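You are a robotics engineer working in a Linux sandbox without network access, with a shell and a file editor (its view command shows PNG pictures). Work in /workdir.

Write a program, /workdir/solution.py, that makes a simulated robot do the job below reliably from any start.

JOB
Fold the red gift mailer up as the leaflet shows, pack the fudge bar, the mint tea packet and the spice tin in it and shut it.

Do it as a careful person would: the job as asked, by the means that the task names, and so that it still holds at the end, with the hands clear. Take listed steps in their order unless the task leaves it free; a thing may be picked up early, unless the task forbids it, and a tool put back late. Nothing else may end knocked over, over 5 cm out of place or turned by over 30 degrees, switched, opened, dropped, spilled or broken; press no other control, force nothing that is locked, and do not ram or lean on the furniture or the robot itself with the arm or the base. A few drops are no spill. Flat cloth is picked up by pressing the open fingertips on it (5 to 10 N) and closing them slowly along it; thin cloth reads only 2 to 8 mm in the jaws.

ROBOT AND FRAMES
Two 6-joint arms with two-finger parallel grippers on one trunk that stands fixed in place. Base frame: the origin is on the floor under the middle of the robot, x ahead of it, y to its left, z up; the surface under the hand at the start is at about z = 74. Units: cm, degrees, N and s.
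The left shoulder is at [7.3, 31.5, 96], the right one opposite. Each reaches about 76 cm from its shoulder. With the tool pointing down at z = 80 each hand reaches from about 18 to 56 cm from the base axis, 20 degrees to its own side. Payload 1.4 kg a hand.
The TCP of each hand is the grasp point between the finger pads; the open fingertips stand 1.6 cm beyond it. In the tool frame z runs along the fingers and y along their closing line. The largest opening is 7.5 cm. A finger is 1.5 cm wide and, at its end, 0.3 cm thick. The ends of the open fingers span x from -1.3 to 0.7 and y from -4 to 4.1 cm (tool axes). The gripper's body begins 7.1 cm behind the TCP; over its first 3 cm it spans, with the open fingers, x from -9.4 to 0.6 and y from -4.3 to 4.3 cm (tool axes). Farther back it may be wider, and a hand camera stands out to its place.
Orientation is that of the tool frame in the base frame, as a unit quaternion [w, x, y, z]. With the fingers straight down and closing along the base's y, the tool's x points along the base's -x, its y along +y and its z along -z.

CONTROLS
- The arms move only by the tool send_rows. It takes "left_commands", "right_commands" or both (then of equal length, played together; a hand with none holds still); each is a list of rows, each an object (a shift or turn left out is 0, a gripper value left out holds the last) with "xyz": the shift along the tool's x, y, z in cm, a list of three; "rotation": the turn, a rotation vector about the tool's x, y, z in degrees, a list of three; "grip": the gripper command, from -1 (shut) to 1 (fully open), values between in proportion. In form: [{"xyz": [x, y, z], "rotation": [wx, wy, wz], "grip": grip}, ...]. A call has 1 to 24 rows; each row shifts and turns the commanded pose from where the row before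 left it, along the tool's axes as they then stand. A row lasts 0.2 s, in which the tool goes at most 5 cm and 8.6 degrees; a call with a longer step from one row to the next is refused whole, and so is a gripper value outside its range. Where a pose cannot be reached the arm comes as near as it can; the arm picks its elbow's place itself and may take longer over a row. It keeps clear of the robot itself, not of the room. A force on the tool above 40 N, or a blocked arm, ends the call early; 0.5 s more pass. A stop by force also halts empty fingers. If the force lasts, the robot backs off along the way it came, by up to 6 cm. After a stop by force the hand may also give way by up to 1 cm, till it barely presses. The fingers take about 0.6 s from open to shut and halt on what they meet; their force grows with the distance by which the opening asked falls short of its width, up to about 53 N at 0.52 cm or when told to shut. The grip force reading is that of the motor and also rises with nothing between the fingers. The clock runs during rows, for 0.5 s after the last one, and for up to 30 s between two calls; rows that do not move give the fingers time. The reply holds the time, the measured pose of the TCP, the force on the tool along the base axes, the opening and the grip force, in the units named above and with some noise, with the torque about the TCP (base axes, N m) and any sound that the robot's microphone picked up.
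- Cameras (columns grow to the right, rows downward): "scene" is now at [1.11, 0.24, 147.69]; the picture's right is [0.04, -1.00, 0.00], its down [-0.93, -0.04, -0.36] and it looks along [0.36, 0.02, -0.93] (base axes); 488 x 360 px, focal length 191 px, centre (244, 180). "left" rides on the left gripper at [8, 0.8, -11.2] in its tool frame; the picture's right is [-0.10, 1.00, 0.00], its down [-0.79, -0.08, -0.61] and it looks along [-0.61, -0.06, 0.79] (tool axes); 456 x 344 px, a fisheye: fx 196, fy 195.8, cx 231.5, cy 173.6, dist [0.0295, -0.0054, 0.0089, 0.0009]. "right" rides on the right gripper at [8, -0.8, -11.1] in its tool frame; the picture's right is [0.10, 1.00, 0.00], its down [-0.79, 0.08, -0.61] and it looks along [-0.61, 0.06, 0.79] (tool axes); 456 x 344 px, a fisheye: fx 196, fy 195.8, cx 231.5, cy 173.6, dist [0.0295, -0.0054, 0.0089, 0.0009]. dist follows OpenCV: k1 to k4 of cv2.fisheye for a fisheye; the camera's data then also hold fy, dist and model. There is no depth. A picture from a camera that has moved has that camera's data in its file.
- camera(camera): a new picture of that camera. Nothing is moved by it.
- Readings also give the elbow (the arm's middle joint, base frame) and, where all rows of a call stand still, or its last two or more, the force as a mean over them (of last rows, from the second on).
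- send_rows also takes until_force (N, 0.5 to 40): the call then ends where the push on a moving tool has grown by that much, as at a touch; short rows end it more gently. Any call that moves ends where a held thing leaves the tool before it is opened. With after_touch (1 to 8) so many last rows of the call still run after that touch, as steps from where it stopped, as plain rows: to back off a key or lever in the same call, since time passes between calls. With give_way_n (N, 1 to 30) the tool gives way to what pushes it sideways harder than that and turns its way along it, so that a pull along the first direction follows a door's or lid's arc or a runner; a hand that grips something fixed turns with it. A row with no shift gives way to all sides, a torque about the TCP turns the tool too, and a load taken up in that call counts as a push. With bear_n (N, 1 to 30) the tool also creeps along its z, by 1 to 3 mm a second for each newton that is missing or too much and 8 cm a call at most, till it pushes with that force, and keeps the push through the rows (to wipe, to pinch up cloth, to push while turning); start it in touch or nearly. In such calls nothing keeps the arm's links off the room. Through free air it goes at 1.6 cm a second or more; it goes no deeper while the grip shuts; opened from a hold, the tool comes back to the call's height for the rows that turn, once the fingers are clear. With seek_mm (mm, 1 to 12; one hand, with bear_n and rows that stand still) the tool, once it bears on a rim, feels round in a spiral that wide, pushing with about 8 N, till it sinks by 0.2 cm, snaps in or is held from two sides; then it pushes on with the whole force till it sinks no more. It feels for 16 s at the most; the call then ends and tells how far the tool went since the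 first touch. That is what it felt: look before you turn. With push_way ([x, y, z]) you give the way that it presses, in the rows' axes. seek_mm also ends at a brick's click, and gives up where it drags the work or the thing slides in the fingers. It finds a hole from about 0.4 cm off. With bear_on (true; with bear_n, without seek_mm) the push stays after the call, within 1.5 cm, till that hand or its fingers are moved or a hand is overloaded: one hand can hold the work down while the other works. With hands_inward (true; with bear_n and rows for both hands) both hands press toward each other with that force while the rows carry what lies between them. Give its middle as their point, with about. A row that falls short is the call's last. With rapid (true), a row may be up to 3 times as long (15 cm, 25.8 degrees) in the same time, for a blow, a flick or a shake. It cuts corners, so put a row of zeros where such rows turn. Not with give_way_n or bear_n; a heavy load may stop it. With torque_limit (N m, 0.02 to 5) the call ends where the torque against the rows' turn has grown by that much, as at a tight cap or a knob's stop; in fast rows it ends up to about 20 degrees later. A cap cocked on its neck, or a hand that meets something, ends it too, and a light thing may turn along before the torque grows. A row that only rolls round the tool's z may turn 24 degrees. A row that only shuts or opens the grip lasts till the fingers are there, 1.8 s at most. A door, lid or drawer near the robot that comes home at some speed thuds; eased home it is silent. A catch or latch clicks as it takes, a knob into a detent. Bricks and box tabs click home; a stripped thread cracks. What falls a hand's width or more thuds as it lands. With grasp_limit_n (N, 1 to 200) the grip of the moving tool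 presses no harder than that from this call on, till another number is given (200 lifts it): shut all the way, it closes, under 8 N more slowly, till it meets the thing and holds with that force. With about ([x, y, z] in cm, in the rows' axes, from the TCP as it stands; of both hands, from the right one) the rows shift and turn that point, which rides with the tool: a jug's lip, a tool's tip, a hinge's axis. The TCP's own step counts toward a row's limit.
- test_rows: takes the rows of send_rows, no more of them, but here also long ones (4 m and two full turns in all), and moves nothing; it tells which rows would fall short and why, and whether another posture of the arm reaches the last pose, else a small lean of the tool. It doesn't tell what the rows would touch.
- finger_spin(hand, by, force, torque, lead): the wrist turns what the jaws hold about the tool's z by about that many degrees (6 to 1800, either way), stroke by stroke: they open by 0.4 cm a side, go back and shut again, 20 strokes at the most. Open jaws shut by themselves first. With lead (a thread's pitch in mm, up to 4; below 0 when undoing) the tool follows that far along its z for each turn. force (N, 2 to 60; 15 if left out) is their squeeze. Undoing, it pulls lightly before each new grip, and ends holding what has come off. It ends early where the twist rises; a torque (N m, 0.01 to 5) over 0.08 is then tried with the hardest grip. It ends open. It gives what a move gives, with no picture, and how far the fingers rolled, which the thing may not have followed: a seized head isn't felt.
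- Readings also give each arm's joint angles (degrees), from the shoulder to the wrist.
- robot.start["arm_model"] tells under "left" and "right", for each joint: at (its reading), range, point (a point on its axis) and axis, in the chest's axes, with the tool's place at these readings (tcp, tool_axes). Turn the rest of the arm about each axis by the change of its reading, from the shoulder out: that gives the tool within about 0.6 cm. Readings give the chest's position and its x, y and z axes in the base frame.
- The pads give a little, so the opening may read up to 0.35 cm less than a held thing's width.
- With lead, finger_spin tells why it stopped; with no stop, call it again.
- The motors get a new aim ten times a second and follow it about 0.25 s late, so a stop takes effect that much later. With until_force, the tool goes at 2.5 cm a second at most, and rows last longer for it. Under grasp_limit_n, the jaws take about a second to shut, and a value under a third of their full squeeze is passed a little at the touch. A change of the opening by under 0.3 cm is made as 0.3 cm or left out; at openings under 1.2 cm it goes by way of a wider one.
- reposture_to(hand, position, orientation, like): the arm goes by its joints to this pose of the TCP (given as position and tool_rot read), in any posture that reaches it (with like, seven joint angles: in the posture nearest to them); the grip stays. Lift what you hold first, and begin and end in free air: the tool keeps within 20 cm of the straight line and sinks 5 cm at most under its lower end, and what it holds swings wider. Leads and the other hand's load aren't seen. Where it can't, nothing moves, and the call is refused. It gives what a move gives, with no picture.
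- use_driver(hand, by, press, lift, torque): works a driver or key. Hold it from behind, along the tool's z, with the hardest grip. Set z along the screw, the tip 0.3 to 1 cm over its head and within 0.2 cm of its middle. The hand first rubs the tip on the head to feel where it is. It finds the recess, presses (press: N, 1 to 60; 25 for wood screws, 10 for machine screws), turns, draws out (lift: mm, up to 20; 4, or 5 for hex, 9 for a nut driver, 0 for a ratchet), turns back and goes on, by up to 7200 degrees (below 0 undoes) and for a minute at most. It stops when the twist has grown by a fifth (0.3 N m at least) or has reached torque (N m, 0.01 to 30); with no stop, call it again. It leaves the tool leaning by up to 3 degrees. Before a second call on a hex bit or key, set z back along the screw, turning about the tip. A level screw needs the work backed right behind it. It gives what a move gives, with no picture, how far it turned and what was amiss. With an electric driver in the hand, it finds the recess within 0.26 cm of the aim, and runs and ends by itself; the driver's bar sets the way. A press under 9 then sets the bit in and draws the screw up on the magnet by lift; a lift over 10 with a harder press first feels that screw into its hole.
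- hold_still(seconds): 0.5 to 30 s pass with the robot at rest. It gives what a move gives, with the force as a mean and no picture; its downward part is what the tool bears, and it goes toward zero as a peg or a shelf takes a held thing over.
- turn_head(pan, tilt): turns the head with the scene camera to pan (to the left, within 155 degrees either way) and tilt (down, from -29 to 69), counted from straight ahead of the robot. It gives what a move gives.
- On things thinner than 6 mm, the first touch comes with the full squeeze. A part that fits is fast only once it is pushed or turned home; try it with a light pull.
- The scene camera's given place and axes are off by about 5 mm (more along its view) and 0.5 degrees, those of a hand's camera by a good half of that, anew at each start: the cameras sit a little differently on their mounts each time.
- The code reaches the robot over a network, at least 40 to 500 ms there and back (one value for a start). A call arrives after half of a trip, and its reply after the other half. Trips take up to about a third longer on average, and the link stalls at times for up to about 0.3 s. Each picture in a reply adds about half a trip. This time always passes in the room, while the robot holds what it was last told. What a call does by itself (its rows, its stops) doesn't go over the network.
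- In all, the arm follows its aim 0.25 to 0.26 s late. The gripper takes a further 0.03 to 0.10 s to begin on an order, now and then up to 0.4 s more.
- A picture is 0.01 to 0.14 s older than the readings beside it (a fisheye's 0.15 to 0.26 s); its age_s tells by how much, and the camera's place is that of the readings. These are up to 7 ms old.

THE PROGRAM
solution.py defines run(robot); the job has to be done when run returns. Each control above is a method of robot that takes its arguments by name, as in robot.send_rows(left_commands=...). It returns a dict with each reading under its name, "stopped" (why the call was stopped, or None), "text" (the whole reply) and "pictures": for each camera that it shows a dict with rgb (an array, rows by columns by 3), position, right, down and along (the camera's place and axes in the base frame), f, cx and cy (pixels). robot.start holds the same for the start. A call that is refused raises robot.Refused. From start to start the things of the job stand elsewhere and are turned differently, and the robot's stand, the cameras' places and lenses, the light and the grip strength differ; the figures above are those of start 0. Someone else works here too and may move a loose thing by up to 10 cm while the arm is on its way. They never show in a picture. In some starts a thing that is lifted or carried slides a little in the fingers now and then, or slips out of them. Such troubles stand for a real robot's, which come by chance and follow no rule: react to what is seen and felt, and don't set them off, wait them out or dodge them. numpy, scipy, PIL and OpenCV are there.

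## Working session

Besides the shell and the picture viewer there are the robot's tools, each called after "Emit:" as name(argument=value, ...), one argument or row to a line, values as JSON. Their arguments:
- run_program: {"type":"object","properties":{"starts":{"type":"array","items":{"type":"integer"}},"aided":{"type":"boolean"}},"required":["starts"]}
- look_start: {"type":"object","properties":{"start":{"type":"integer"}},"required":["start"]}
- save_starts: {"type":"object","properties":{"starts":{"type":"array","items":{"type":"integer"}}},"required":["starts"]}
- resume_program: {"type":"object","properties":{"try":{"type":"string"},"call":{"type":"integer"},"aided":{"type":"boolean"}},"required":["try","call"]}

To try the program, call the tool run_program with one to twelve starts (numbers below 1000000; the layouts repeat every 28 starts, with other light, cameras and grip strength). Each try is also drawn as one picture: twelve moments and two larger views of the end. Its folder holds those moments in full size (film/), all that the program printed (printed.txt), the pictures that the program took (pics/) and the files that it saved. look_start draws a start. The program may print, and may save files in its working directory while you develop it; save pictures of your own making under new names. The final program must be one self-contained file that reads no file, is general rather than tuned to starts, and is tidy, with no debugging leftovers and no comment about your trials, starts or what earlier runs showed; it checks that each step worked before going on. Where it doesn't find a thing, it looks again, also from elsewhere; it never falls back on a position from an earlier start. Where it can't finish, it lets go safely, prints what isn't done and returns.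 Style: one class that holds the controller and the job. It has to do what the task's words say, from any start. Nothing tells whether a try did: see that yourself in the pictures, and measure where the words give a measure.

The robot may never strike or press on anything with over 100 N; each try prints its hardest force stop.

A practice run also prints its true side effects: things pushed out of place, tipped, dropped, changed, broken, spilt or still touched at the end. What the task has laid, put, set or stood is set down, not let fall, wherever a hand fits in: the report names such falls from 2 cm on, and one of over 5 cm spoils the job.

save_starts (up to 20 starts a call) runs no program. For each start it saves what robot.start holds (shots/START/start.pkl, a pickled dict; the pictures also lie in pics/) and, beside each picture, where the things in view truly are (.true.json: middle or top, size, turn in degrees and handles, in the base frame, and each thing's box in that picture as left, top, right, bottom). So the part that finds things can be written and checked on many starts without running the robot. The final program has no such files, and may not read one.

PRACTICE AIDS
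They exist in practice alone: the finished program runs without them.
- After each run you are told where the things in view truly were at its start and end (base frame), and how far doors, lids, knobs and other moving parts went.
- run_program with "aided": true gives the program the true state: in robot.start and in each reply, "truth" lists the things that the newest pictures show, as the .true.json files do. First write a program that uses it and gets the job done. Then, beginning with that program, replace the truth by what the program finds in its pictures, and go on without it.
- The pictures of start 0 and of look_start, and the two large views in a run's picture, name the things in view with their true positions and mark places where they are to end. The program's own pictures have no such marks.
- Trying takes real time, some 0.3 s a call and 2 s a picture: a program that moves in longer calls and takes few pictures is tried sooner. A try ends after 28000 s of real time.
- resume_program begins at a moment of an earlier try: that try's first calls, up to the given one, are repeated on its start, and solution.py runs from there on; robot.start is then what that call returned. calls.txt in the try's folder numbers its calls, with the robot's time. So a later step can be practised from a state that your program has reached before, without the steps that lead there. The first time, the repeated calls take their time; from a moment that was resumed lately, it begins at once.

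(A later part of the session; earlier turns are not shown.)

```bash
cd /workdir; cat src/20_see.py
```

```text
    # ---------------------------------------------------------------- the mailer's model

    def build_model(self):
        """Samples the panels' edges, and draws a map that tells the panel at each place of the flat blank."""
        self.panel_map = np.full((1000, 1100), -1, np.int16)
        points, normals, panels = [], [], []
        self.moved_by = np.zeros((len(NAMES), len(NAMES)), bool)
        for i, (name, (parent, _, _, outline)) in enumerate(PANELS.items()):
            outline = np.array(outline, float)
            cv2.fillPoly(self.panel_map, [np.round((outline + [27.5, 16]) * 320 - 8).astype(np.int32)], i, shift=4)
            if parent:
                self.moved_by[i] = self.moved_by[NAMES.index(parent)]
                self.moved_by[i, i] = True
            for a, b in zip(outline, np.roll(outline, -1, 0)):
                count = int(np.linalg.norm(b - a) / .7)
                along = unit(b - a)
                for t in (np.arange(count) + 1) / (count + 1):
                    points.append([*(a + (b - a) * t), CARD / 2])
                    normals.append([along[1], -along[0], 0])
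                    panels.append(i)
        self.edge_points, self.edge_normals, self.edge_panels = np.array(points), np.array(normals), np.array(panels)

    def frame(self, x=None):
        """Origin and axes of the mailer."""
        x = self.x if x is None else x
        return x[:3] + TABLE * UP, turn([x[3], x[4], 0]) @ turn(x[5] * UP)

    def angle(self, name):
        return np.degrees(self.x[CREASE[name]])

    def unfold(self, x):
        """For each panel the map from the flat blank to the base frame, and the twist of its crease."""
        shift, rot = self.frame(x)
        rots, shifts, twists = [rot], [shift], [np.zeros(6)]
        for name in NAMES[1:]:
            parent, pivot, axis, _ = PANELS[name]
            i, pivot, axis = NAMES.index(parent), np.array([*pivot, CARD / 2]), np.array([*axis, 0.])
            at, way = rots[i] @ pivot + shifts[i], rots[i] @ axis
            rots.append(rots[i] @ turn(axis * x[CREASE[name]]))
            shifts.append(at - rots[-1] @ pivot)
            twists.append(np.r_[way, cross(at, way)])
        return np.array(rots), np.array(shifts), np.array(twists)

    def cast(self, rots, shifts, origin, rays, panels=np.arange(len(NAMES))):
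        """The nearest of some panels (-1 for none) that each ray meets, and its distance."""
        starts = np.einsum('kij,ki->kj', rots[panels], origin - shifts[panels])[:, None]
        ways = rays @ rots[panels]
        depth = (CARD / 2 - starts[..., 2]) / np.where(np.abs(ways[..., 2]) < 1e-6, 1e-6, ways[..., 2])
        columns, rows = (np.clip((starts[..., i] + depth * ways[..., i] + corner) * 20, 0, last).astype(int)
                         for i, corner, last in ((0, 27.5, 1099), (1, 16, 999)))
        hit = (self.panel_map[rows, columns] == panels[:, None]) & (depth > 0)
        depth = np.where(hit, depth, np.inf)
        return np.where(hit.any(0), panels[depth.argmin(0)], -1), depth.min(0)

    # ---------------------------------------------------------------- cameras

    def shoot(self, camera):
        """Takes a picture and keeps with it what the fitting needs."""
        view = dict(self.robot.camera(camera=camera)['pictures'][camera], name=camera)
        view['at'] = np.array(view['position'], float)
        view['axes'] = Rotation.from_matrix(np.column_stack([view['right'], view['down'], view['along']])).as_matrix()
        view['error'] = np.zeros(7)
        view['arms'] = {hand: (self.joints(hand), self.reading[hand + '_gripper_width']) for hand in HANDS}
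        if camera in HANDS:
            view['q'] = self.read_joints(camera)
            view['bend'] = self.bend(camera, view['q'])
            p, rot = self.chain(camera, view['q'])[:2]
            view['at'], view['axes'] = (view['at'] - p) @ rot, rot.T @ view['axes']
        return self.develop(view)

    def develop(self, view):
        rgb = cv2.GaussianBlur(view['rgb'].astype(np.float32), (0, 0), .7)
        view['light'] = np.log(rgb.sum(2) + 20)
        view['red'] = rgb[..., 0] - 1.25 * rgb[..., 1]
        view['redness'] = (rgb[..., 0] - rgb[..., 1]) / (rgb[..., 0] + rgb[..., 1] + 10)
        view['clear'] = self.clear_of_robot(view)
        tint = -np.diff(np.log(rgb + 6))
        pixel = self.pixels(view, self.table_grid(1, 0)[22:-22, 28:56])
        pixel = pixel[(sample(view['clear'], pixel) > 0) & (sample(view['redness'], pixel) < .28)]
        for i, name in enumerate(('warm', 'yellow')):
            view[name] = tint[..., i] - (np.median(sample(tint[..., i], pixel)) if len(pixel) else 0)
        return view

    def place_camera(self, view, x=None):
        """A view's camera pose, the pose of what carries it, and the twists of its mount and of the view's own error."""
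        x = self.x if x is None else x
        name = view['name']
        if name in HANDS:
            p, rot, points, axes = self.chain(name, view['q'] + view['bend'] + x[OFFSET[name]] + view['error'][:6])
        else:
            p, rot = np.zeros(3), np.eye(3)
        mount = x[MOUNT[name]] + (0 if name in HANDS else view['error'][:6])
        at, look = p + rot @ (view['at'] + mount[:3]), rot @ turn(mount[3:]) @ view['axes']
        mount_twists = np.block([[np.zeros((3, 3)), rot.T], [rot.T, cross(at, rot.T)]])
        return at, look, (p, rot), mount_twists, np.hstack([axes, cross(points, axes)]) if name in HANDS else mount_twists

    def project(self, view, local, x=None):
        """Pixels of points given in a camera's own axes."""
        scale = 1 + (self.x if x is None else x)[LENS[view['name']]]
        if view.get('model') == 'fisheye':
            radius = np.hypot(local[..., 0], local[..., 1]) + 1e-9
            theta = np.minimum(np.arctan2(radius, local[..., 2]), 1.5)
            scale = scale * theta * np.polyval([*view['dist'][::-1], 1], theta ** 2) / radius
        else:
            scale = scale / np.maximum(local[..., 2], 1)
        return local[..., :2] * scale[..., None] * [view['f'], view.get('fy', view['f'])] + [view['cx'], view['cy']]

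    def pixels(self, view, points):
        at, look = self.place_camera(view)[:2]
        return self.project(view, (points - at) @ look)

    def clear_of_robot(self, view):
        """Mask of the pixels that neither the arms nor the fisheye's rim hide."""
        height, width = view['rgb'].shape[:2]
        mask = np.zeros((height, width), np.uint8)
        mask[4:-4, 4:-4] = 1
        if view['name'] in HANDS:
            mask &= cv2.circle(np.zeros_like(mask), (width // 2, height // 2), width // 2 - 10, 1, -1)
        at, look = self.place_camera(view)[:2]
        for hand, (q, opening) in view['arms'].items():
            p, rot, points, _ = self.chain(hand, q)
            own = hand == view['name']
            if own:
                p, rot = self.place_camera(view)[2]
            for hull in self.hand_hulls(opening)[:4 if own else 5]:
                local = (p + filled(hull) @ rot.T - at) @ look
                local = local[unit(local)[:, 2] > .15]
                if len(local) > 2:
                    corners = cv2.convexHull(np.round(self.project(view, local)).astype(np.int32))
                    cv2.fillConvexPoly(mask, corners, 0)
                    cv2.polylines(mask, [corners], True, 0, 7)
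            for a, b in [] if own else zip(points[1:5], points[2:6]):
                for local in (np.linspace(a, b, 10) - at) @ look:
                    if unit(local)[2] > .2:
                        radius = view['f'] * 4.8 / max(np.linalg.norm(local), 6)
                        cv2.circle(mask, tuple(int(v) for v in self.project(view, local)), int(radius), 0, -1)
        return mask

    # ---------------------------------------------------------------- fitting the model to pictures

    def visible_edges(self, view, x, rots, shifts):
        """The model's edge points that a view should show: place, panel, pixel, outward normal and kind."""
        at, look = self.place_camera(view, x)[:2]
        rot, panels = rots[self.edge_panels], self.edge_panels
        middle = np.einsum('nij,nj->ni', rot, self.edge_points) + shifts[panels]
        outward, face = np.einsum('nij,nj->ni', rot, self.edge_normals), rot[:, :, 2]
        distance = np.linalg.norm(middle - at, axis=1)
        ray = (middle - at) / distance[:, None]
        slant = (ray * face).sum(1)
        points = middle - face * np.sign(slant)[:, None] * CARD / 2
        across = unit(cross(ray, cross(face, outward)))
        across *= np.sign((across * outward).sum(1))[:, None]
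        pixel = self.project(view, (points - at) @ look, x)
        along = unit(self.project(view, (points + .05 * cross(face, outward) - at) @ look, x) - pixel)
        normal = along[:, ::-1] * [1, -1]
        normal *= np.sign(((self.project(view, (points + .05 * across - at) @ look, x) - pixel) * normal).sum(1))[:, None]
        margin = across * (2.5 / view['f'])
        inside, _ = self.cast(rots, shifts, at, ray - margin)
        outside, behind = self.cast(rots, shifts, at, ray + margin)
        beyond, _ = self.cast(rots, shifts, at, ray + 2 * margin)
        contrast = np.abs((face * rots[outside, :, 2]).sum(1)) < .8
        silhouette = (outside < 0) & (beyond < 0)
        overlap = (outside >= 0) & (outside != panels) & ((behind > distance + 2) | contrast & (behind > distance - 1))
        keep = (inside == panels) & (np.abs(slant) > .12) & (silhouette | overlap) & (((points - at) @ look)[:, 2] > 1)
        for reach in (-3, 3):
            keep &= sample(view['clear'], pixel + reach * normal) > 0
        return points[keep], panels[keep], pixel[keep], normal[keep], silhouette[keep]

    def edge_strength(self, view, pixel, normal, silhouette, steps):
        """How much each place along the normals looks like the edge: red to not red, or a step of light."""
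        places = pixel[:, None] + steps[:, None] * normal[:, None]
        red, light = sample(view['red'], places), sample(view['light'], places)
        inner = sample(view['red'], places - 2.5 * normal[:, None])
        is_red = sample(view['redness'], places - 2.5 * normal[:, None]) > .3
        stays_red = sample(view['redness'], places + 2.5 * normal[:, None]) > .3
        fall = -gaussian_filter1d(red, 1.2, order=1, mode='nearest') * 6 / np.maximum(inner, 15)
        step = np.abs(gaussian_filter1d(light, 1.2, order=1, mode='nearest')) * 30
        strength = np.where(silhouette[:, None], fall * ~stays_red, np.minimum(step, .6 + .1 * step) * stays_red)
        return strength * is_red * (sample(view['clear'], places) > 0)

    def best_step(self, strength, steps, reach):
        """Offset of the likeliest edge along each normal, and its strength."""
        peaks = (strength[:, 1:-1] >= strength[:, :-2]) & (strength[:, 1:-1] >= strength[:, 2:])
        best = (peaks * strength[:, 1:-1] * np.exp(-.5 * (steps[1:-1] / reach) ** 2)).argmax(1) + 1
        before, peak, after = (strength[np.arange(len(best)), best + k] for k in (-1, 0, 1))
        between = np.clip(.5 * (after - before) / np.maximum(2 * peak - before - after, 1e-6), -.5, .5)
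        return steps[best] + .5 * between, peak

    def finger_edges(self, view, x, steps, reach):
        """Matches the open fingers' outlines, which tell how the camera sits on the hand."""
        at, look, (p, rot) = self.place_camera(view, x)[:3]
        points, normals = [], []
        for side in (1, -1):
            for i, (a, b) in enumerate(np.array(FINGER_EDGES) * [1, side, 1]):
                line = p + np.linspace(a, b, 2 + int(np.linalg.norm(b - a) / .5)) @ rot.T
                pixel = self.project(view, (line - at) @ look, x)
                normal = unit(np.gradient(pixel, axis=0))[:, ::-1] * [1, -1]
                points.append(line)
                normals.append(normal * np.sign(normal[:, :1]) * side * (1 if i < 2 else -1))
        points, normal = np.vstack(points), np.vstack(normals)
        places = self.project(view, (points - at) @ look, x)[:, None] + steps[:, None] * normal[:, None]
        rise = gaussian_filter1d(sample(view['rgb'][..., 0].astype(np.float32), places), 1.6, order=1, mode='nearest') / 15
        found, strength = self.best_step(rise, steps, reach)
        return points, normal, found, np.clip(2 * strength - .6, 0, 1)

    def wrenches(self, view, x, points, normal):
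        """How far each edge moves along its normal in the picture, for a twist of its point and for the lens."""
        at, look = self.place_camera(view, x)[:2]
        local = (points - at) @ look
        pixel = self.project(view, local, x)
        pull = np.stack([((self.project(view, local + .01 * row, x) - pixel) * normal).sum(1) for row in look], 1) * 100
        return np.hstack([cross(points, pull), pull]), ((pixel - [view['cx'], view['cy']]) * normal).sum(1)

    def fit(self, views, reaches=(6, 4, 3, 2, 1.5, 1.5), start=None, fingers=False):
        """Fits the estimate to the edges in some views. Gives the state, its covariance and the edges' agreement."""
        x = (self.x if start is None else start).copy()
        size = SIZE + 7 * len(views)
        prior = np.zeros((size, size))
        prior[:SIZE, :SIZE] = np.linalg.inv(self.cov)
        for i, view in enumerate(views):
            spread = np.radians([.12, .12, .15, .25, .25, .3]) if view['name'] in HANDS else [.03] * 3 + [.0005] * 3
            own = np.arange(7) + SIZE + 7 * i
            prior[own, own] = np.r_[spread, .3] ** -2.
            view['error'] = np.zeros(7)
        for reach in reaches:
            steps = np.arange(-2 * reach - 1, 2 * reach + 1.1, .5)
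            rots, shifts, twists = self.unfold(x)
            pose_twists = np.block([[np.zeros((3, 3)), np.eye(3)], [np.eye(3), cross(shifts[0], np.eye(3))]])
            normal_matrix = prior.copy()
            gradient = -prior @ np.concatenate([x - self.x] + [view['error'] for view in views])
            seen, matched = np.zeros(len(NAMES)), np.zeros(len(NAMES))
            for i, view in enumerate(views):
                name, own = view['name'], SIZE + 7 * i
                mount_twists, own_twists = self.place_camera(view, x)[3:]
                points, panels, pixel, normal, silhouette = self.visible_edges(view, x, rots, shifts)
                found, strength = self.best_step(self.edge_strength(view, pixel, normal, silhouette, steps), steps, reach)
                miss = found - view['error'][6] * silhouette
                trust = np.clip(3 * strength - .6, 0, 1) * np.where(silhouette, 1, .3)
                wrench, zoom = self.wrenches(view, x, points, normal)
                jac = np.zeros((len(points), size))
                jac[:, POSE] = wrench @ pose_twists.T
                jac[:, 6:22] = (wrench @ twists.T * self.moved_by[panels])[:, 1:]
                jac[:, MOUNT[name]] = -wrench @ mount_twists.T
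                jac[:, own:own + 6] = -wrench @ own_twists.T
                jac[:, own + 6], jac[:, LENS[name]] = silhouette, zoom
                if name in HANDS:
                    jac[:, OFFSET[name]] = jac[:, own:own + 6]
                np.add.at(seen, panels, np.where(silhouette, 1, .3))
                np.add.at(matched, panels, trust * (np.abs(miss) < 1.5))
                if fingers and name in HANDS:
                    points, normal, finger_miss, finger_trust = self.finger_edges(view, x, steps, reach)
                    wrench, zoom = self.wrenches(view, x, points, normal)
                    more = np.zeros((len(points), size))
                    more[:, MOUNT[name]], more[:, LENS[name]] = -wrench @ mount_twists.T, zoom
                    jac, miss, trust = np.vstack([jac, more]), np.r_[miss, finger_miss], np.r_[trust, finger_trust]
                weight = trust / (1 + (miss / (.6 * reach)) ** 2) ** 2 / max(1, .6 * reach) ** 2
                normal_matrix += (jac.T * weight) @ jac
                gradient += jac.T @ (weight * miss)
            step = np.linalg.solve(normal_matrix, gradient)
            x += step[:SIZE]
            for i, view in enumerate(views):
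                view['error'] = view['error'] + step[SIZE + 7 * i:SIZE + 7 * i + 7]
        return dict(x=x, cov=np.linalg.inv(normal_matrix)[:SIZE, :SIZE], seen=seen, matched=matched,
                    share=matched.sum() / (seen.sum() + 1), errors=[view['error'] for view in views])

    def accept(self, views, result):
        self.x, self.cov = result['x'], result['cov']
        for view, error in zip(views, result['errors']):
            view['error'] = error
            if view['name'] in HANDS:
                self.drift[view['name']] = error[:6]

    def doubt(self, shift, bend=0.):
        """Widens the estimate of the mailer's place by some cm, and of its bent, loose creases by some degrees."""
        self.cov[POSE, POSE] += np.diag(np.square([shift, shift, 0, 0, 0, shift / 12]))
        for name, i in CREASE.items():
            self.cov[i, i] += np.radians(.05 + np.clip(abs(self.angle(name)) / 3, 0, bend) * (not self.is_fixed(name))) ** 2

    def expect(self, spread, hand='', **angles):
        """Sets creases, those of a side for its hand, to the angles that a move should have left them at."""
        for name, angle in angles.items():
            i = CREASE[name if name in CREASE else f"{hand} {name.replace('_', ' ')}"]
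            self.cov[i] = self.cov[:, i] = 0
            self.x[i], self.cov[i, i] = np.radians(angle), np.radians(spread) ** 2

    def expect_tip(self, tipped):
        """Sets the base flat on the table, or tipped up about its back crease with the back wall flat instead."""
        origin, axes = self.frame()
        hinge, way = origin + axes @ [0, 5.65, 0], np.r_[5.65, -heading(np.degrees(self.x[5]))[:2]] * tipped
        link = np.eye(SIZE)
        link[2:5] = np.outer(way, link[CREASE['back']])
        self.x, self.cov = link @ self.x, link @ self.cov @ link.T
        self.x[:3] = np.r_[hinge[:2], 0] - self.frame()[1] @ [0, 5.65, 0]
        self.cov[2:5, 2:5] += np.radians(2) ** 2 * np.outer(way, way) + 1e-6 * np.eye(3)

    def table_grid(self, cell, height=CARD):
        xs, ys = np.meshgrid(np.arange(5, 95, cell), np.arange(-70, 70, cell))
        return np.stack([xs, ys, np.full_like(xs, TABLE + height)], -1)

    def search(self, view, turns):
        """Slides and turns the mailer's silhouette over the scene picture; gives the state that covers the red best."""
        cell, x = .7, self.x.copy()
        grid = self.table_grid(cell)
        pixel = self.pixels(view, grid)
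        red = (np.where(sample(view['redness'], pixel) > .3, 1, -1) * sample(view['clear'], pixel)).astype(np.float32)
        red = cv2.copyMakeBorder(red, 48, 48, 48, 48, cv2.BORDER_CONSTANT, value=0)
        at = self.place_camera(view)[0]
        patch = np.stack([*np.meshgrid(np.arange(-48, 49) * cell, np.arange(-48, 49) * cell), np.zeros((97, 97))], -1)
        rays = unit(patch + [x[0], x[1], TABLE + CARD] - at).reshape(-1, 3)
        best = -np.inf, x
        for change in turns:
            trial = x.copy()
            trial[5] += np.radians(change)
            shape = (self.cast(*self.unfold(trial)[:2], at, rays)[0] >= 0).reshape(97, 97).astype(np.float32)
            scores = cv2.matchTemplate(red, shape, cv2.TM_CCORR)
            row, column = np.unravel_index(scores.argmax(), scores.shape)
            if scores[row, column] > best[0]:
                trial[:2] = grid[row, column, :2]
                best = scores[row, column], trial
        return best[1]

    def look(self, shift=.4):
        """Brings the estimate up to date, after the mailer may have moved by some cm. Gives the head's view."""
        hands = [hand for hand in HANDS if shift < 3 and abs(self.point(hand)[1]) < 41]
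        if hands:
            self.wait(.5)
        self.doubt(shift, 1.5 if hands else .5)
        views = [self.shoot(camera) for camera in ('scene', *hands)]
        self.update(views, shift)
        return views[0]

    def sight_lines(self, view):
        """A camera's place, rays toward the mailer, and the area of red (above 0) or of other things that each shows."""
        at, look = self.place_camera(view)[:2]
        way = self.frame()[0] + self.frame()[1] @ [0, 5, 4] - at
        step = .7 / np.clip(np.linalg.norm(way), 27, 70)
        turns = np.stack(np.meshgrid(*[np.arange(-1.15, 1.15, step)] * 2), -1).reshape(-1, 2)
        theta = np.linalg.norm(turns, axis=1, keepdims=True)
        local = np.hstack([turns * np.sinc(theta / np.pi), np.cos(theta)])
        local = local[np.linalg.norm(cross(local, way @ look), axis=1) < 34]
        pixel = self.project(view, local)
        lit = np.clip(2 * (sample(view['light'], pixel) - 4.6), 0, 1)
        area = .5 * np.clip((sample(view['redness'], pixel) - .3) / .06, -lit, 1) * sample(view['clear'], pixel)
        return at, local[area != 0] @ look.T, area[area != 0]

    def merit(self, lines, result):
        """How well a fit explains the pictures: by the red that its panels cover, and by their edges."""
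        rots, shifts, _ = self.unfold(result['x'])
        covered = sum(area[self.cast(rots, shifts, at, rays)[0] >= 0].sum() for at, rays, area in lines)
        return covered + (.8 * result['matched'] - .3 * result['seen']).sum()

    def scan(self, lines, x, name):
        """The angle at which a crease's panels cover the red best, and what that gains over its angle in x."""
        moved, x, now = self.moved_by[:, NAMES.index(name)], x.copy(), x[CREASE[name]]
        rots, shifts, _ = self.unfold(x)
        free = [self.cast(rots, shifts, at, rays, np.flatnonzero(~moved))[0] < 0 for at, rays, _ in lines]
        lines = [(at, rays[kept], area[kept]) for (at, rays, area), kept in zip(lines, free)]
        angles, gains = np.r_[now, np.radians(np.arange(*SWING[name.split()[-1]], 6))], []
        for x[CREASE[name]] in angles:
            rots, shifts, _ = self.unfold(x)
            gains.append(sum(area[self.cast(rots, shifts, at, rays, np.flatnonzero(moved))[0] >= 0].sum() for at, rays, area in lines))
        gains = np.array(gains) - gains[0] - 2 * np.abs(angles - now)
        return gains.max(), angles[gains.argmax()]

    def refit(self, views, lines, tipped):
        """Fits the estimate, then tries other angles for the creases that are unsure or whose edges aren't found."""
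        spreads, tried = np.degrees(np.sqrt(np.diag(self.cov))), {'back'} if tipped else set()
        best = self.fit(views)
        best['merit'] = self.merit(lines, best)
        for _ in range(4):
            missed = (best['seen'] - 1.6 * best['matched']) @ self.moved_by
            names = [name for i, name in enumerate(NAMES) if name.split()[-1] in SWING and name not in tried
                     and not self.is_fixed(name) and (missed[i] > 2 or spreads[CREASE[name]] > 4.5)]
            gain, angle, name = max([(*self.scan(lines, best['x'], name), name) for name in names] + [(0, 0, '')])
            if gain < 3:
                break
            tried.add(name)
            kept = self.x.copy(), self.cov.copy()
            self.expect(8, **{name: np.degrees(angle)})
            other = self.fit(views)
            other['merit'] = self.merit(lines, other)
            if other['merit'] > best['merit'] + 3:
                best = other
            else:
                self.x, self.cov = kept
        return best

    def is_fixed(self, name):
        """Whether a latched side holds a crease."""
        words = name.split()
        return bool(self.done) if name in ('front', 'back') else words[0] in self.done and words[-1] != 'wing'

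    def update(self, views, shift):
        """Fits the estimate to some views, and searches the table for the mailer if it isn't where it should be."""
        prior, lines, results = (self.x, self.cov), [self.sight_lines(view) for view in views], []
        may_tip = not self.pinned and 1.5 < self.angle('back') < 55
        for searching in (False, True)[shift >= 3:]:
            for tipped in (False, True)[:1 + may_tip]:
                self.x, self.cov = prior
                self.expect_tip(tipped)
                if searching:
                    self.doubt(3)
                    self.x = self.search(views[0], range(-32, 33, 4))
                results.append(self.refit(views, lines, tipped))
                results[-1]['merit'] -= 10 * searching
            self.result = max(results, key=lambda result: result['merit'])
            if self.result['share'] > .6:
                break
        self.accept(views, self.result)
```

```bash
cd /workdir; cat src/30_start.py; cat dev/dbg.py dev/stub.py show.sh sum.sh res.sh dev/build.sh
```

```text
    # ---------------------------------------------------------------- moves in the mailer's frame

    def ground(self):
        """The mailer's frame as it would lie flat on the table."""
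        return np.array([*self.x[:2], TABLE]), turn(self.x[5] * UP)

    def placed(self, hand, stop, frame=None):
        """A stop written for the right hand in the mailer's frame, as one for this hand in the base frame."""
        origin, axes = frame or self.ground()
        axes, stop = axes * [SIDE[hand], 1, 1], dict(stop)
        if 'at' in stop:
            stop['at'] = origin + axes @ np.asarray(stop['at'], float)
        if 'rot' in stop:
            stop['rot'] = axes @ stop['rot'] * [1, SIDE[hand], 1]
        if 'push' in stop:
            stop['push'] = axes @ np.asarray(stop['push'], float)
        if 'pad' in stop:
            stop['pad'] = np.asarray(stop['pad']) * [1, SIDE[hand], 1]
        return stop

    def work(self, hand, *stops, offset=TIP, pace=2.5, grip=None, **options):
        offset = np.asarray(offset) * [1, SIDE[hand], 1]
        self.move(hand, *[self.placed(hand, stop) for stop in stops], offset=offset, pace=pace, grip=grip, **options)

    def local(self, hand, offset=TIP):
        """Where a tool point is in the mailer's frame, mirrored for the left hand."""
        origin, axes = self.ground()
        return (self.point(hand, np.asarray(offset) * [1, SIDE[hand], 1]) - origin) @ axes * [SIDE[hand], 1, 1]

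    def reach(self, hand, *stops, offset=TIP, grip=None, **options):
        """Takes a hand by its joints through stops in the base frame."""
        goals = [self.posture(hand, stop['at'], stop['rot'], offset) for stop in stops]
        if any(goal is None for goal in goals):
            raise Trouble(f"the {hand} hand cannot reach {np.round(stops[-1]['at']).tolist()}")
        self.play({hand: self.swing(hand, goals, grip)}, **options)

    def travel(self, hand, *stops, offset=TIP, grip=None, frame=None, **options):
        self.reach(hand, *[self.placed(hand, stop, frame) for stop in stops], offset=np.asarray(offset) * [1, SIDE[hand], 1],
                   grip=grip, **options)

    def square(self, x=0., y=0.):
        """The frame of a mailer that lies at (x, y) with its lid away from the robot."""
        return np.array([x, y, TABLE]), about(UP, -90)

    def park(self, *hands):
        routes = {}
        for hand in hands:
            stop = self.placed(hand, dict(at=(44, 29, 17), rot=aim(-90, 10, -10)), self.square())
            if np.linalg.norm(self.point(hand) - stop['at']) > 2:
                routes[hand] = self.swing(hand, [self.posture(hand, stop['at'], stop['rot'])], 1)
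        if routes:
            self.play(routes)

    # ---------------------------------------------------------------- finding the blank

    def find_blank(self):
        """Finds the flat blank from the head, wherever it lies and however it is turned."""
        view = self.shoot('scene')
        self.x[:2] = 42, 0
        self.x = self.search(view, range(0, 360, 4))
        self.doubt(3)
        result = self.fit([view])
        if result['share'] < .5:
            raise Trouble('the blank is not in sight')
        self.accept([view], result)
        return view

    def calibrate(self):
        """Learns the errors of the arms and the cameras from pictures of the flat blank, which must lie still."""
        self.park(*HANDS)
        self.reading = self.robot.turn_head(pan=0, tilt=60)
        self.find_blank()
        origin, axes = self.frame()
        middle = origin + axes @ [0, 5, 0]
        frame = self.square(np.clip(middle[0] - 4, 35, 38), np.clip(middle[1], -4, 4))
        views = []
        for hand in HANDS:
            for at, rot in (((8, 6, 10), aim(0, 40, -20)), ((2, 2, 12), aim(0, 15)), ((3, 8, 10), aim(-90, 0, -15)),
                            ((9, 4, 8), aim(-60, 10, 5)), ((8, 4, 9), aim(-150, 25))):
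                self.travel(hand, dict(at=at, rot=rot), frame=frame)
                views.append(self.steady_shot(hand))
            self.park(hand)
        views.append(self.find_blank())
        result = self.fit(views, (14, 12, 10, 8, 6, 5, 4, 3, 3, 2, 2, 1.5, 1.5, 1.5), fingers=True)
        self.log(f"calibrated {result['share']:.2f}")
        if result['share'] > .7 and np.abs(self.frame()[0] - origin).max() < 1 and np.abs(self.frame()[1] - axes).max() < .05:
            self.accept(views, result)
            self.survey(views[-1])
            self.blank_place = self.work_place()
import sys,os,pickle,glob,time,copy,traceback,importlib
import sol
from sol import *
from PIL import Image
np.set_printoptions(precision=2,suppress=True,linewidth=200)
TN={'front wall':'front','back wall':'back','lid':'lid','tuck flap':'flap'}
for h in HANDS: TN.update({f'{h} front ear':f'{h} front ear',f'{h} back ear':f'{h} back ear',f'{h} lid wing':f'{h} wing',f'{h} outer wall':f'{h} outer',f'{h} wall top':f'{h} top',f'{h} inner wall':f'{h} inner'})
SHORT={n:''.join(w[0] for w in n.split()) if ' ' in n else n for n in NAMES}
STATIC=('robot','panel_map','edge_points','edge_normals','edge_panels','moved_by')
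def overlay(j,view,x=None,scale=2):
    x=j.x if x is None else x
    im=cv2.resize(view['rgb'],None,fx=scale,fy=scale,interpolation=cv2.INTER_CUBIC)
    pts,pan,px,n,sil=j.visible_edges(view,x,*j.unfold(x)[:2])
    for p,s in zip(px,sil): cv2.circle(im,tuple(int(v) for v in (p+.5)*scale),1,(0,255,0) if s else (0,255,255),-1)
    cs,_=cv2.findContours(cv2.resize(view['clear'],None,fx=scale,fy=scale),cv2.RETR_LIST,cv2.CHAIN_APPROX_SIMPLE); cv2.drawContours(im,cs,-1,(60,60,255),1)
    return im
def slim(v): return {k:(w.copy() if k=='error' else w) for k,w in v.items() if k not in('light','red','redness','clear','warm','yellow')}
def errors(e,t,stale=(),lim=4):
    d=e-t; d[5]=(d[5]+np.pi)%(2*np.pi)-np.pi; o=[]
    if np.hypot(*d[:2])>.35 or abs(d[5])>.025: o.append(f'{d[0]:.1f},{d[1]:.1f},{np.degrees(d[5]):.1f}')
    if np.hypot(*d[3:5])>.06: o.append(f'tip{np.degrees(np.hypot(*d[3:5])):.0f}')
    return ' '.join(o+[f'{SHORT[k]}{np.degrees(d[i]):+.0f}' for k,i in CREASE.items() if abs(d[i])>np.radians(lim) and k not in stale])
class Abort(Exception): pass
class Spy:
    def __init__(s,robot): s.r=robot; s.start=robot.start; s.Refused=robot.Refused; s.n=0; s.job=None; s.truth={}; s.marks=[]; s.see(robot.start)
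    def see(s,r):
        for t in r.get('truth') or []:
            n=t['name'].replace('red gift mailer','').strip() or 'box'; s.truth[TN.get(n,n)]=dict(t,n=s.n)
    def __getattr__(s,k):
        f=getattr(s.r,k)
        def g(**kw):
            r=f(**kw); s.n+=1; s.see(r); s.last=r
            for key in r:
                if not key.startswith(('left_','right_','chest','head','text','truth','time','stopped','pictures','taken')) and 'allow a turn' not in key and 'stops so far' not in key: print('NOTE',s.n,key,str(r[key])[:200])
            for l in r['text'].split(chr(10)):
                if any(w in l.lower() for w in ('click','sound','thud','heard','crack','snap')): print('SOUND',s.n,l[:160])
            if r.get("stopped"): print("STOP",s.n,r["stopped"][:60],r["left_wrist_force"],r["right_wrist_force"])
            return r
        return g
class Dev(MailerJob):
    def __init__(s,robot):
        spy=Spy(robot)
        if robot.start.get('time',1)>0.01 or 'arm_model' not in robot.start:
            src=pickle.load(open('/workdir/dev/resume.pkl','rb')); s.pinned={}; s.clearance=0; s.treats={}; s.unsettled=set(); s.__dict__.update(src['state']); s.tries={}; s.trace=(); s.until=None; s.patience=3; s.cheat=False; spy.n=src['n']; spy.truth=src['truth']; spy.see(robot.start); s.robot=spy; s.build_model()
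            if 'left_position' in robot.start: assert np.abs(np.array(robot.start['right_position'])-s.reading['right_position']).max()<1.5,'wrong resume state'
        else: MailerJob.__init__(s,spy)
    def mark(s,name):
        st={k:v for k,v in s.__dict__.items() if k not in STATIC}; st['reading']={k:v for k,v in s.reading.items() if k!='pictures'}
        pickle.dump(dict(state=st,n=s.robot.n,truth=s.robot.truth),open(f'm_{name}.pkl','wb')); print(f'== {name} call {s.robot.n} t={s.reading["time"]}')
    def shoot(s,c):
        v=MailerJob.shoot(s,c); n=f'p{s.robot.n:03d}_{c}'; v['n']=s.robot.n
        if not s.inlook: pickle.dump(dict(view=slim(v),x=s.x.copy(),cov=s.cov.copy(),truth=copy.deepcopy(s.robot.truth),n=s.robot.n),open(n+'.pkl','wb')); Image.fromarray(v['rgb']).save(n+'.png')
        return v
    inlook=False; cheat=False
    def look(s,shift=.4):
        s.inlook=True; s.n0=s.robot.n
        try: return MailerJob.look(s,shift)
        finally: s.inlook=False
    def update(s,views,shift):
        rec=dict(views=[slim(v) for v in views],x=s.x.copy(),cov=s.cov.copy(),shift=shift,tag=sys._getframe(3).f_code.co_name+'<'+sys._getframe(4).f_code.co_name,pinned=list(s.pinned),done=set(s.done),arms=s.arms); drift=dict(s.drift)
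        if not hasattr(s,'bias'): s.bias=np.zeros(3)
        MailerJob.update(s,views,shift); est=s.x.copy(); out=''
        if 'box' in s.robot.truth:
            s.tx=est.copy(); t=s.true_state(s.n0); t[22:]=rec['x'][22:]; t[[0,1,5]]+=s.bias; rec['true']=t; rec['stale']=set(s.stale); out=errors(est,t,s.stale)
            if s.cheat:
                for k in s.stale: t[CREASE[k]]=rec['x'][CREASE[k]]
                if np.hypot(*t[3:5])<.03: t[2:5]=0
                s.x=t.copy(); s.drift=drift; c=s.cov; s.cov=rec['cov']*0; s.cov[22:,22:]=rec['cov'][22:,22:]; s.cov[:22,:22]=np.diag(np.minimum(np.diag(c)[:22],[.04]*3+[1e-4]*3+[1e-3]*16))
        pickle.dump(rec,open(f'l{s.robot.n:03d}.pkl','wb')); s.show(f"L {rec['tag']} [{out}]",since=s.n0)
    def calibrate(s):
        MailerJob.calibrate(s)
        if 'box' in s.robot.truth:
            s.tx=s.x.copy(); x=s.true_state(s.robot.n-1); s.bias=s.x[[0,1,5]]-x[[0,1,5]]; s.bias[2]=(s.bias[2]+np.pi)%(2*np.pi)-np.pi; print('bias',s.bias*[1,1,57.3],'edge',s.edge,'place',s.blank_place)
    def insist(s,what,done,step,*a,**k):
        def step2(*a):
            s.mark(f'{s.robot.n:03d}'); s.tries=getattr(s,'tries',{}); k=what+str([s.angle(n)>v for n,v in (('front',10),('back',6),('back',22),('left inner',12),('right inner',12))]); s.tries[k]=s.tries.get(k,0)+1
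            if s.tries[k]>s.patience: raise Abort(what)
            step(*a)
        if s.until and s.until in what: raise Abort('until')
        MailerJob.insist(s,what,done,step2,*a,**k)
    until=None; patience=3; trace=()
    def work(s,hand,*stops,offset=TIP,**k):
        if sys._getframe(1).f_code.co_name not in s.trace: return MailerJob.work(s,hand,*stops,offset=offset,**k)
        for st in stops:
            MailerJob.work(s,hand,st,offset=offset,**k); offset=st.get('pad',offset); s.log(' . '+','.join('%.1f'%a for a in st.get('push',(0,0,0))),hand,offset)
    def align(s,goal):
        MailerJob.align(s,goal); s.mark(f'{s.robot.n:03d}')
    def log(s,tag='',hand=None,offset=TIP): s.show(tag,hand,np.asarray(offset)*[1,SIDE[hand] if hand else 1,1])
    def peek(s,*cams):
        for c in cams: s.shoot(c)
    def true_state(s,since=None):
        from scipy.optimize import least_squares
        T={k:t for k,t in s.robot.truth.items() if t['n']>=(since or s.robot.n)}; T['box']=s.robot.truth['box']; x=getattr(s,'tx',s.x).copy(); t=T['box']; x[:2]=t['centre'][:2]; x[5]=np.radians(t['yaw']); x[2:5]=0
        for k in CREASE:
            if k in T and 'now' in T[k]: x[CREASE[k]]=np.radians(T[k]['now'])
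        def res(d):
            y=x.copy(); y[:22]+=d; R,S,_=s.unfold(y); o=[d[:6]*[1,1,.1,1,1,10],[d[CREASE[k]]*(100 if k in T else .05) for k in CREASE]]
            for i,n in enumerate(NAMES):
                k='box' if i==0 else n
                if k in T:
                    P=np.array(PANELS[n][3]); o.append(R[i]@np.r_[(P.min(0)+P.max(0))/2,.15]+S[i]-T[k]['centre'])
            return np.concatenate(o)
        x[:22]+=least_squares(res,np.zeros(22),loss='soft_l1',f_scale=.2,max_nfev=15).x; s.tx=x; kids={k:[n for i,n in enumerate(NAMES) if s.moved_by[i,NAMES.index(k)]] for k in CREASE}
        s.stale={k for k in CREASE if not any(n in T for n in kids[k])}; return x
    def show(s,tag='',hand=None,offset=TIP,since=None):
        T=s.robot.truth; t=T.get('box'); f=lambda v:','.join('%.1f'%a for a in v); o,B=s.frame(); out=f'{s.robot.n} {tag}'
        if hand:
            p,R=s.chain(hand,s.goal[hand])[:2]; out+=f" d {f((p+R@offset-o)@B)} at {f((s.point(hand,offset)-o)@B)} F {','.join('%.0f'%a for a in np.array(s.reading[hand+'_wrist_force'])@B)}"
        if t: x=np.degrees(s.true_state(since)); out+=f" | {f(t['centre'])} {t['yaw']:.0f} t{t['tilt']} "+' '.join(f"{SHORT[k]}={x[CREASE[k]]:.0f}{'?' if k in s.stale else ''}" for k in CREASE if abs(x[CREASE[k]])>1.5)
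        print(out)
    def items(s):
        o,B=s.ground(); print('  items',' | '.join(f"{n[:3]} {np.round(s.robot.truth[n]['centre'],1).tolist()} box {np.round((s.robot.truth[n]['centre']-o)@B,1).tolist()} {s.robot.truth[n]['yaw']:.0f} t{s.robot.truth[n]['tilt']}{'' if s.robot.truth[n]['n']==s.robot.n else '?'}" for n in TREATS if n in s.robot.truth))
def main(robot,f,cls=Dev):
    so=sys.stdout; sys.stdout=open('out.txt','w',buffering=1); j=None
    try: j=cls(robot); f(j)
    except Abort as e: print('ABORT',e)
    except Exception: print(traceback.format_exc(limit=-4).replace("    ","").replace("^","").replace("~","")[-420:])
    finally:
        if j: j.mark('end')
        sys.stdout=so
def offline(start=0):
    class R: pass
    r=R(); r.start=pickle.load(open(f'/workdir/shots/{start}/start.pkl','rb')); return MailerJob(r)
def loadview(j,f):
    d=pickle.load(open(f,'rb')); j.x=d['x']; j.cov=d['cov']; return j.develop(d['view']),d
import sys; sys.path.insert(0,'/workdir/dev')
from exp import *
def job(j): j.do_job()
def run(robot): main(robot,job)
#!/bin/bash
# usage: show.sh RUNDIR [first-call last-call]
python3 /workdir/dev/brief.py /workdir/runs/$1/out.txt | grep -v "${X:-^==\|seen\|gripped\| set d\|plan\|pushed\|L align\|more d}" | awk -v a=${2:-0} -v b=${3:-9999} '{n=($1~/^[0-9]+$/)?$1:($2~/^[0-9]+$/?$2:n)} n>=a&&n<=b' | cut -c1-${W:-150}
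#!/bin/bash
# usage: sum.sh RUN : troubles, repeats and the last state of each start
for d in runs/$1_start*; do echo "--- $d $(grep -c '>>' $d/out.txt) steps: $(grep '>>' $d/out.txt | sed 's/^[0-9]* >> the //; s/ |.*//; s/ is not.*//' | uniq -c | awk '$1>1{n=$1; $1=""; printf "%s x%s;",$0,n}')"
grep "TROUBLE\|ABORT\|Error\|Trouble\|^NOTE" $d/out.txt | grep -v heard | sed 's/ |.*//; s/(the readings.*//; s/; the commanded.*//' | cut -c1-130 | head -${N:-6}
grep " L " $d/out.txt | tail -1 | sed 's/ l[fb]e=[0-9?]*//g; s/ r[fb]e=[0-9?]*//g; s/ [lr][oti]=[0-9?]*//g' | cut -c1-150; done
#!/bin/bash
# usage: res.sh run mark : choose the state for resume_program
cp /workdir/runs/$1/m_$2.pkl /workdir/dev/resume.pkl; python3 -c "
import pickle; print('$1 call',pickle.load(open('/workdir/dev/resume.pkl','rb'))['n'])"
#!/bin/bash
cat /workdir/src/[0-9]*.py > /workdir/dev/sol.py
```

```bash
cd /workdir; cat src/50_pack.py; grep -n "self.log\|self.score\|self.plan_cost\|self.result" src/*.py | grep -v "^src/[4-7]0" ; cat dev/exp.py | head -30
```

```text
    # ---------------------------------------------------------------- handling the treats

    def locate(self, name):
        """Looks for a treat on the table from the head, then from each hand."""
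        for pan in (0, 35, -35):
            self.reading = self.robot.turn_head(pan=pan, tilt=60)
            place = self.find_treat(self.shoot('scene'), name)
            if place is not None:
                break
        if pan:
            self.reading = self.robot.turn_head(pan=0, tilt=60)
        for hand, x, y in [(hand, x, y) for hand in HANDS for x, y in ((46, 48), (44, 32), (28, 36))]:
            if place is None:
                self.travel(hand, dict(at=(x, y, 18), rot=aim(-70, 5, -15)), frame=self.square())
                place = self.find_treat(self.steady_shot(hand), name, self.point(hand), 12)
                self.park(hand)
        if place is None:
            raise Trouble(f'the {name} is nowhere to be seen')
        self.treats[name] = place

    def steady_shot(self, hand):
        self.set_grip(hand, None)
        return self.shoot(hand)

    def homeward(self, hand, place):
        """Distance and azimuth from a place to an arm's base."""
        way = complex(*(self.arms[hand]['points'][0, :2] - place[:2]))
        return abs(way), np.degrees(np.angle(way))

    def grip_stop(self, place, grasp, height=0.):
        """The stop of the fingertips for a treat at (x, y, yaw)."""
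        _, flip, skew, lean = grasp
        return dict(at=np.array([*place[:2], TABLE + height]), rot=leaning(place[2] + flip + skew, lean))

    def can_grasp(self, place, grasp):
        return all(self.can_reach(grasp[0], **self.grip_stop(place, grasp, height)) for height in (0, 9))

    def choose_grasp(self, name, square):
        """The best grasp (hand, flip, skew, lean) of a treat; square ones alone will do for packing it."""
        place, options = self.treats[name], []
        round_one = name == 'spice tin'
        for hand in HANDS:
            distance, home = self.homeward(hand, place)
            for flip in np.arange(0, 360, 15 if round_one else 180):
                for skew in (0,) if round_one else (0, -8, 8) if square else (0, -8, 8, -16, 16):
                    aside = abs((place[2] + flip + skew - home + 180) % 360 - 180)
                    for lean in (28, 24, 32) if square else (28, 36, 15, 5, -8, -20, -32):
                        cost = .15 * abs(skew) + .05 * abs(lean - 28) + .02 * aside + .1 * distance
                        options += [(cost, (hand, flip, skew, lean))] * bool(aside < 115 and distance < 66)
        return next((grasp for _, grasp in sorted(options) if self.can_grasp(place, grasp)), None)

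    def pick(self, name, grasp):
        """Takes a treat gently, after a close look at it. Tells whether the hand has it."""
        hand = grasp[0]
        self.reach(hand, self.grip_stop(self.treats[name], grasp, 9), offset=NOSE, grip=1)
        for height in (6, 3):
            self.move(hand, self.grip_stop(self.treats[name], grasp, height), offset=NOSE)
            before, place = self.treats[name], self.find_treat(self.steady_shot(hand), name, self.treats[name])
            self.log(f'{name} {np.round(before, 1)} seen {place if place is None else np.round(place, 1)} {self.score:.2f} {grasp[2:]}')
            if place is None or np.linalg.norm(place[:2] - before[:2]) > 3:
                return self.retreat(hand)
            self.treats[name] = np.r_[place[:2], before[2] + (place[2] - before[2] + 90) % 180 - 90]
        place = self.treats[name]
        self.move(hand, self.grip_stop(place, grasp, 2.6), dict(self.grip_stop(place, grasp), pace=.6), dict(push=-2.5 * UP, rows=2),
                  offset=NOSE)
        touch = self.point(hand, NOSE)[2] - TABLE
        if touch < 1.2:
            self.move(hand, dict(self.grip_stop(place, grasp, touch + .35), rows=2), offset=NOSE)
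            self.set_grip(hand, -1, grasp_limit_n=4)
            self.wait(1)
            self.log(f"gripped {self.reading[hand + '_gripper_width']} {self.reading[hand + '_finger_force']} {touch:.1f}", hand, NOSE)
            if self.holds(hand, name):
                return True
        return self.retreat(hand)

    def holds(self, hand, name):
        return -.7 < self.reading[hand + '_gripper_width'] - 2 * TREATS[name][1] < 1.2

    def retreat(self, hand, height=10.):
        """Opens a hand, lifts it straight up and parks it."""
        self.set_grip(hand, 1, grasp_limit_n=200)
        self.move(hand, dict(at=[*self.point(hand, NOSE)[:2], TABLE + height]), offset=NOSE)
        self.park(hand)

    def carry(self, hand, name, *stops):
        """Moves a treat, and tells whether the hand still has it."""
        try:
            self.move(hand, *stops, offset=NOSE, pace=2, carrying=True)
        except Trouble as trouble:
            self.log(str(trouble))
            return False
        return self.holds(hand, name)

    def shift_treat(self, name, grasp, room):
        """Sets a treat down where there is room, lengthwise toward the shoulder."""
        hand, flip, skew, _ = grasp
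        others = [place[:2] for other, place in self.treats.items() if other != name]
        spots = [np.array([x, -SIDE[hand] * y]) for x in np.arange(max(self.edge[0] + 8, 36), 55) for y in range(30, 49)]
        spots.sort(key=lambda spot: .05 * np.linalg.norm(spot - self.treats[name][:2]) + max(8 - room(spot), 0)
                   + sum(2 * max(12 - np.linalg.norm(spot - other), 0) for other in others))
        places = [np.r_[spot, self.homeward(hand, spot)[1] - flip - skew] for spot in spots]
        place = next(place for place in places if self.can_grasp(place, grasp))
        if self.pick(name, grasp):
            if self.carry(hand, name, self.grip_stop(self.treats[name], grasp, 3.5), self.grip_stop(place, grasp, 3.5)):
                self.carry(hand, name, dict(self.grip_stop(place, grasp, .4), pace=.6), dict(push=-1.5 * UP, rows=2))
            self.log('set', hand, NOSE)
            self.retreat(hand, 7)

    def rake(self, name):
        """Draws a far treat toward a shoulder, with the shut fingers over its far edge."""
        place = self.treats[name]
        hand = min(HANDS, key=lambda hand: self.homeward(hand, place))
        distance, home = self.homeward(hand, place)
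        depth = min(TREATS[name] / (np.abs(heading(home - place[2])[:2]) + 1e-6))

        def stop(beyond, height):
            return dict(at=np.array([*place[:2], TABLE + height]) - (depth + beyond) * heading(home), rot=rot)

        for beyond, lean, side in [(beyond, lean, side) for beyond in (3, 2, 1, 0) for lean in (40, 50, 60) for side in (1, -1)]:
            rot = about(heading(home + 90), lean) @ aim(home + 90 * side * SIDE[hand])
            body = stop(beyond, 0)['at'] + np.vstack(self.hand_hulls(0)) @ rot.T
            if self.from_leaflet(body).min() > 1 and all(self.can_reach(hand, **stop(beyond, height)) for height in (1, 5)):
                self.reach(hand, stop(beyond - 6, 10), offset=NOSE, grip=-1)
                self.move(hand, stop(beyond, 4), dict(stop(beyond, .7), pace=.6), dict(stop(51 - distance, .7), pace=1), offset=NOSE)
                self.log(f'raked {beyond} {lean}', hand, NOSE)
                self.move(hand, stop(53 - distance, 3), stop(53 - distance, 11), offset=NOSE)
                return self.park(hand)
        raise Trouble(f'the {name} is out of reach')

    def clear_table(self, goal):
        """Moves the treats that would be in the way to the table's sides."""
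        poses = [(complex(*self.x[:2]), self.x[5])] + [push[5:] for push in self.plan_pushes(goal)]
        taken = np.concatenate([place + np.exp(1j * yaw) * self.outline() for place, yaw in poses]
                               + [goal[0] - 1j * np.array([35 - 16j, 35 + 2j, 22 + 24j, -22 + 24j, -35 + 2j, -35 - 16j])])
        taken = cv2.convexHull(np.column_stack([taken.real, taken.imag]).astype(np.float32))
        for name in TREATS:
            self.locate(name)
        for name in sorted(TREATS, key=lambda name: self.treats[name][0]):
            self.stage(name, lambda at: -cv2.pointPolygonTest(taken, (float(at[0]), float(at[1])), True))

    def stage(self, name, room):
        """Makes sure that a treat lies where there is room and where a square grasp gets it. Gives that grasp."""
        for _ in range(6):
            self.locate(name)
            grasp = self.choose_grasp(name, True)
            if grasp and room(self.treats[name]) > 5:
                return grasp
            grasp = grasp or self.choose_grasp(name, False)
            if grasp:
                self.shift_treat(name, grasp, room)
            else:
                self.rake(name)
        raise Trouble(f'the {name} cannot be moved aside')

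    def pack(self, name):
        """Lays a treat in the box."""
        def stop(x, y, z):
            origin, axes = self.ground()
            return dict(at=origin + axes @ [x, y, z], rot=leaning(np.degrees(self.x[5]) - 90, grasp[3]))

        grasp = self.stage(name, lambda at: np.abs(at[1] - self.x[1]) - 17)
        if not self.pick(name, grasp):
            return
        hand, (x, level) = grasp[0], PACKED_AT[name]
        beside = 22 * np.sign(self.x[1] - self.treats[name][1])
        if not self.carry(hand, name, self.grip_stop(self.treats[name], grasp, 3.5), stop(beside, -1, 3.5)):
            return self.retreat(hand)
        self.look()
        if self.carry(hand, name, stop(beside, -1, 9.8), stop(x, -1, 9.8), stop(x, -.5, 8.6), dict(stop(x, .5, level + 2.8), pace=1)):
            self.carry(hand, name, dict(stop(x, .5, level + .3), pace=.6), dict(push=-1.5 * UP, rows=2))
        self.log('laid', hand, NOSE)
        self.set_grip(hand, (2 * TREATS[name][1] + .9) / 3.75 - 1, grasp_limit_n=200)
        x, y, z = (self.point(hand, NOSE) - self.ground()[0]) @ self.ground()[1]
        self.move(hand, stop(x, y, max(z, level + 2.5)), stop(x, min(y, -1), 10), stop(beside, -2, 11), offset=NOSE, pace=1.5)
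        self.park(hand)
        view = self.look()
        place = self.find_treat(view, name)
        if abs(x) < 9 if place is None else self.in_box(view, place):
            del self.treats[name]
src/20_see.py:406:            self.result = max(results, key=lambda result: result['merit'])
src/20_see.py:407:            if self.result['share'] > .6:
src/20_see.py:409:        self.accept(views, self.result)
src/25_table.py:92:        self.score = score
src/30_start.py:85:        self.log(f"calibrated {result['share']:.2f}")
src/35_push.py:83:        self.plan_cost = spent[0], left.flat[order[0]]
src/35_push.py:112:        self.log(f'pushed {np.degrees(np.arctan2(rot[1, 0], rot[0, 0])) - ahead:.0f} {cost:.2f}', hand, NOSE)
src/35_push.py:116:            self.log('more', hand, NOSE)
src/35_push.py:130:            self.log(f'plan {len(plan)} {np.round(self.plan_cost, 1)} {hand} {push[1]:.1f} {push[4]} to {place:.1f} {np.degrees(yaw):.0f}')
from dbg import *
def trial(j,h,tag,*a,**k):
    try: return trial1(j,h,tag,*a,**k)
    except Trouble as e: print(tag,e)
def trial1(j,h,tag,e,n,rot,off,N,names,grip=1,top=1.6,lead=1.2,step=.3,press=1):
    e=np.array([*e,0.]); n=np.array([*n,0.]); off=np.array(off); T=j.robot.truth
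    j.travel(h,dict(at=e+lead*n+[0,0,4],rot=rot),offset=off,grip=grip)
    j.work(h,dict(at=e+lead*n+[0,0,1]),dict(at=e+lead*n+[0,0,-.4],pace=.5),offset=off); z0=j.local(h,off)[2]
    j.work(h,dict(at=e+[0,0,z0-.15]),dict(push=-N*n+[0,0,-2]),dict(push=-N*n+[0,0,-press],rows=3),dict(push=-N*n+[0,0,-1.5]),offset=off,pace=.4); p=j.local(h,off); out=f'{tag} z0 {z0:.2f} edge {(p-e)@n:.2f} z {p[2]:.2f}:'
    for z in np.arange(step,top+.01,step):
        j.work(h,dict(at=p+[0,0,z],push=-N*n),offset=off); q=j.local(h,off)
        out+=f' [{(q-p)@n:.1f} {q[2]-p[2]:.1f} '+'/'.join('%.0f'%T[k]['now'] for k in names)+']'
        if (q-p)@n<-1.2: break
    j.work(h,dict(at=q+[0,0,.3]),dict(at=e+2*n+[0,0,q[2]+.5]),dict(at=e+2*n+[0,0,4]),offset=off)
    print(out,'rest','/'.join('%.0f'%T[k]['now'] for k in names),T['box']['centre'],T['box']['yaw']); return sum(T[k]['now'] for k in names)
```

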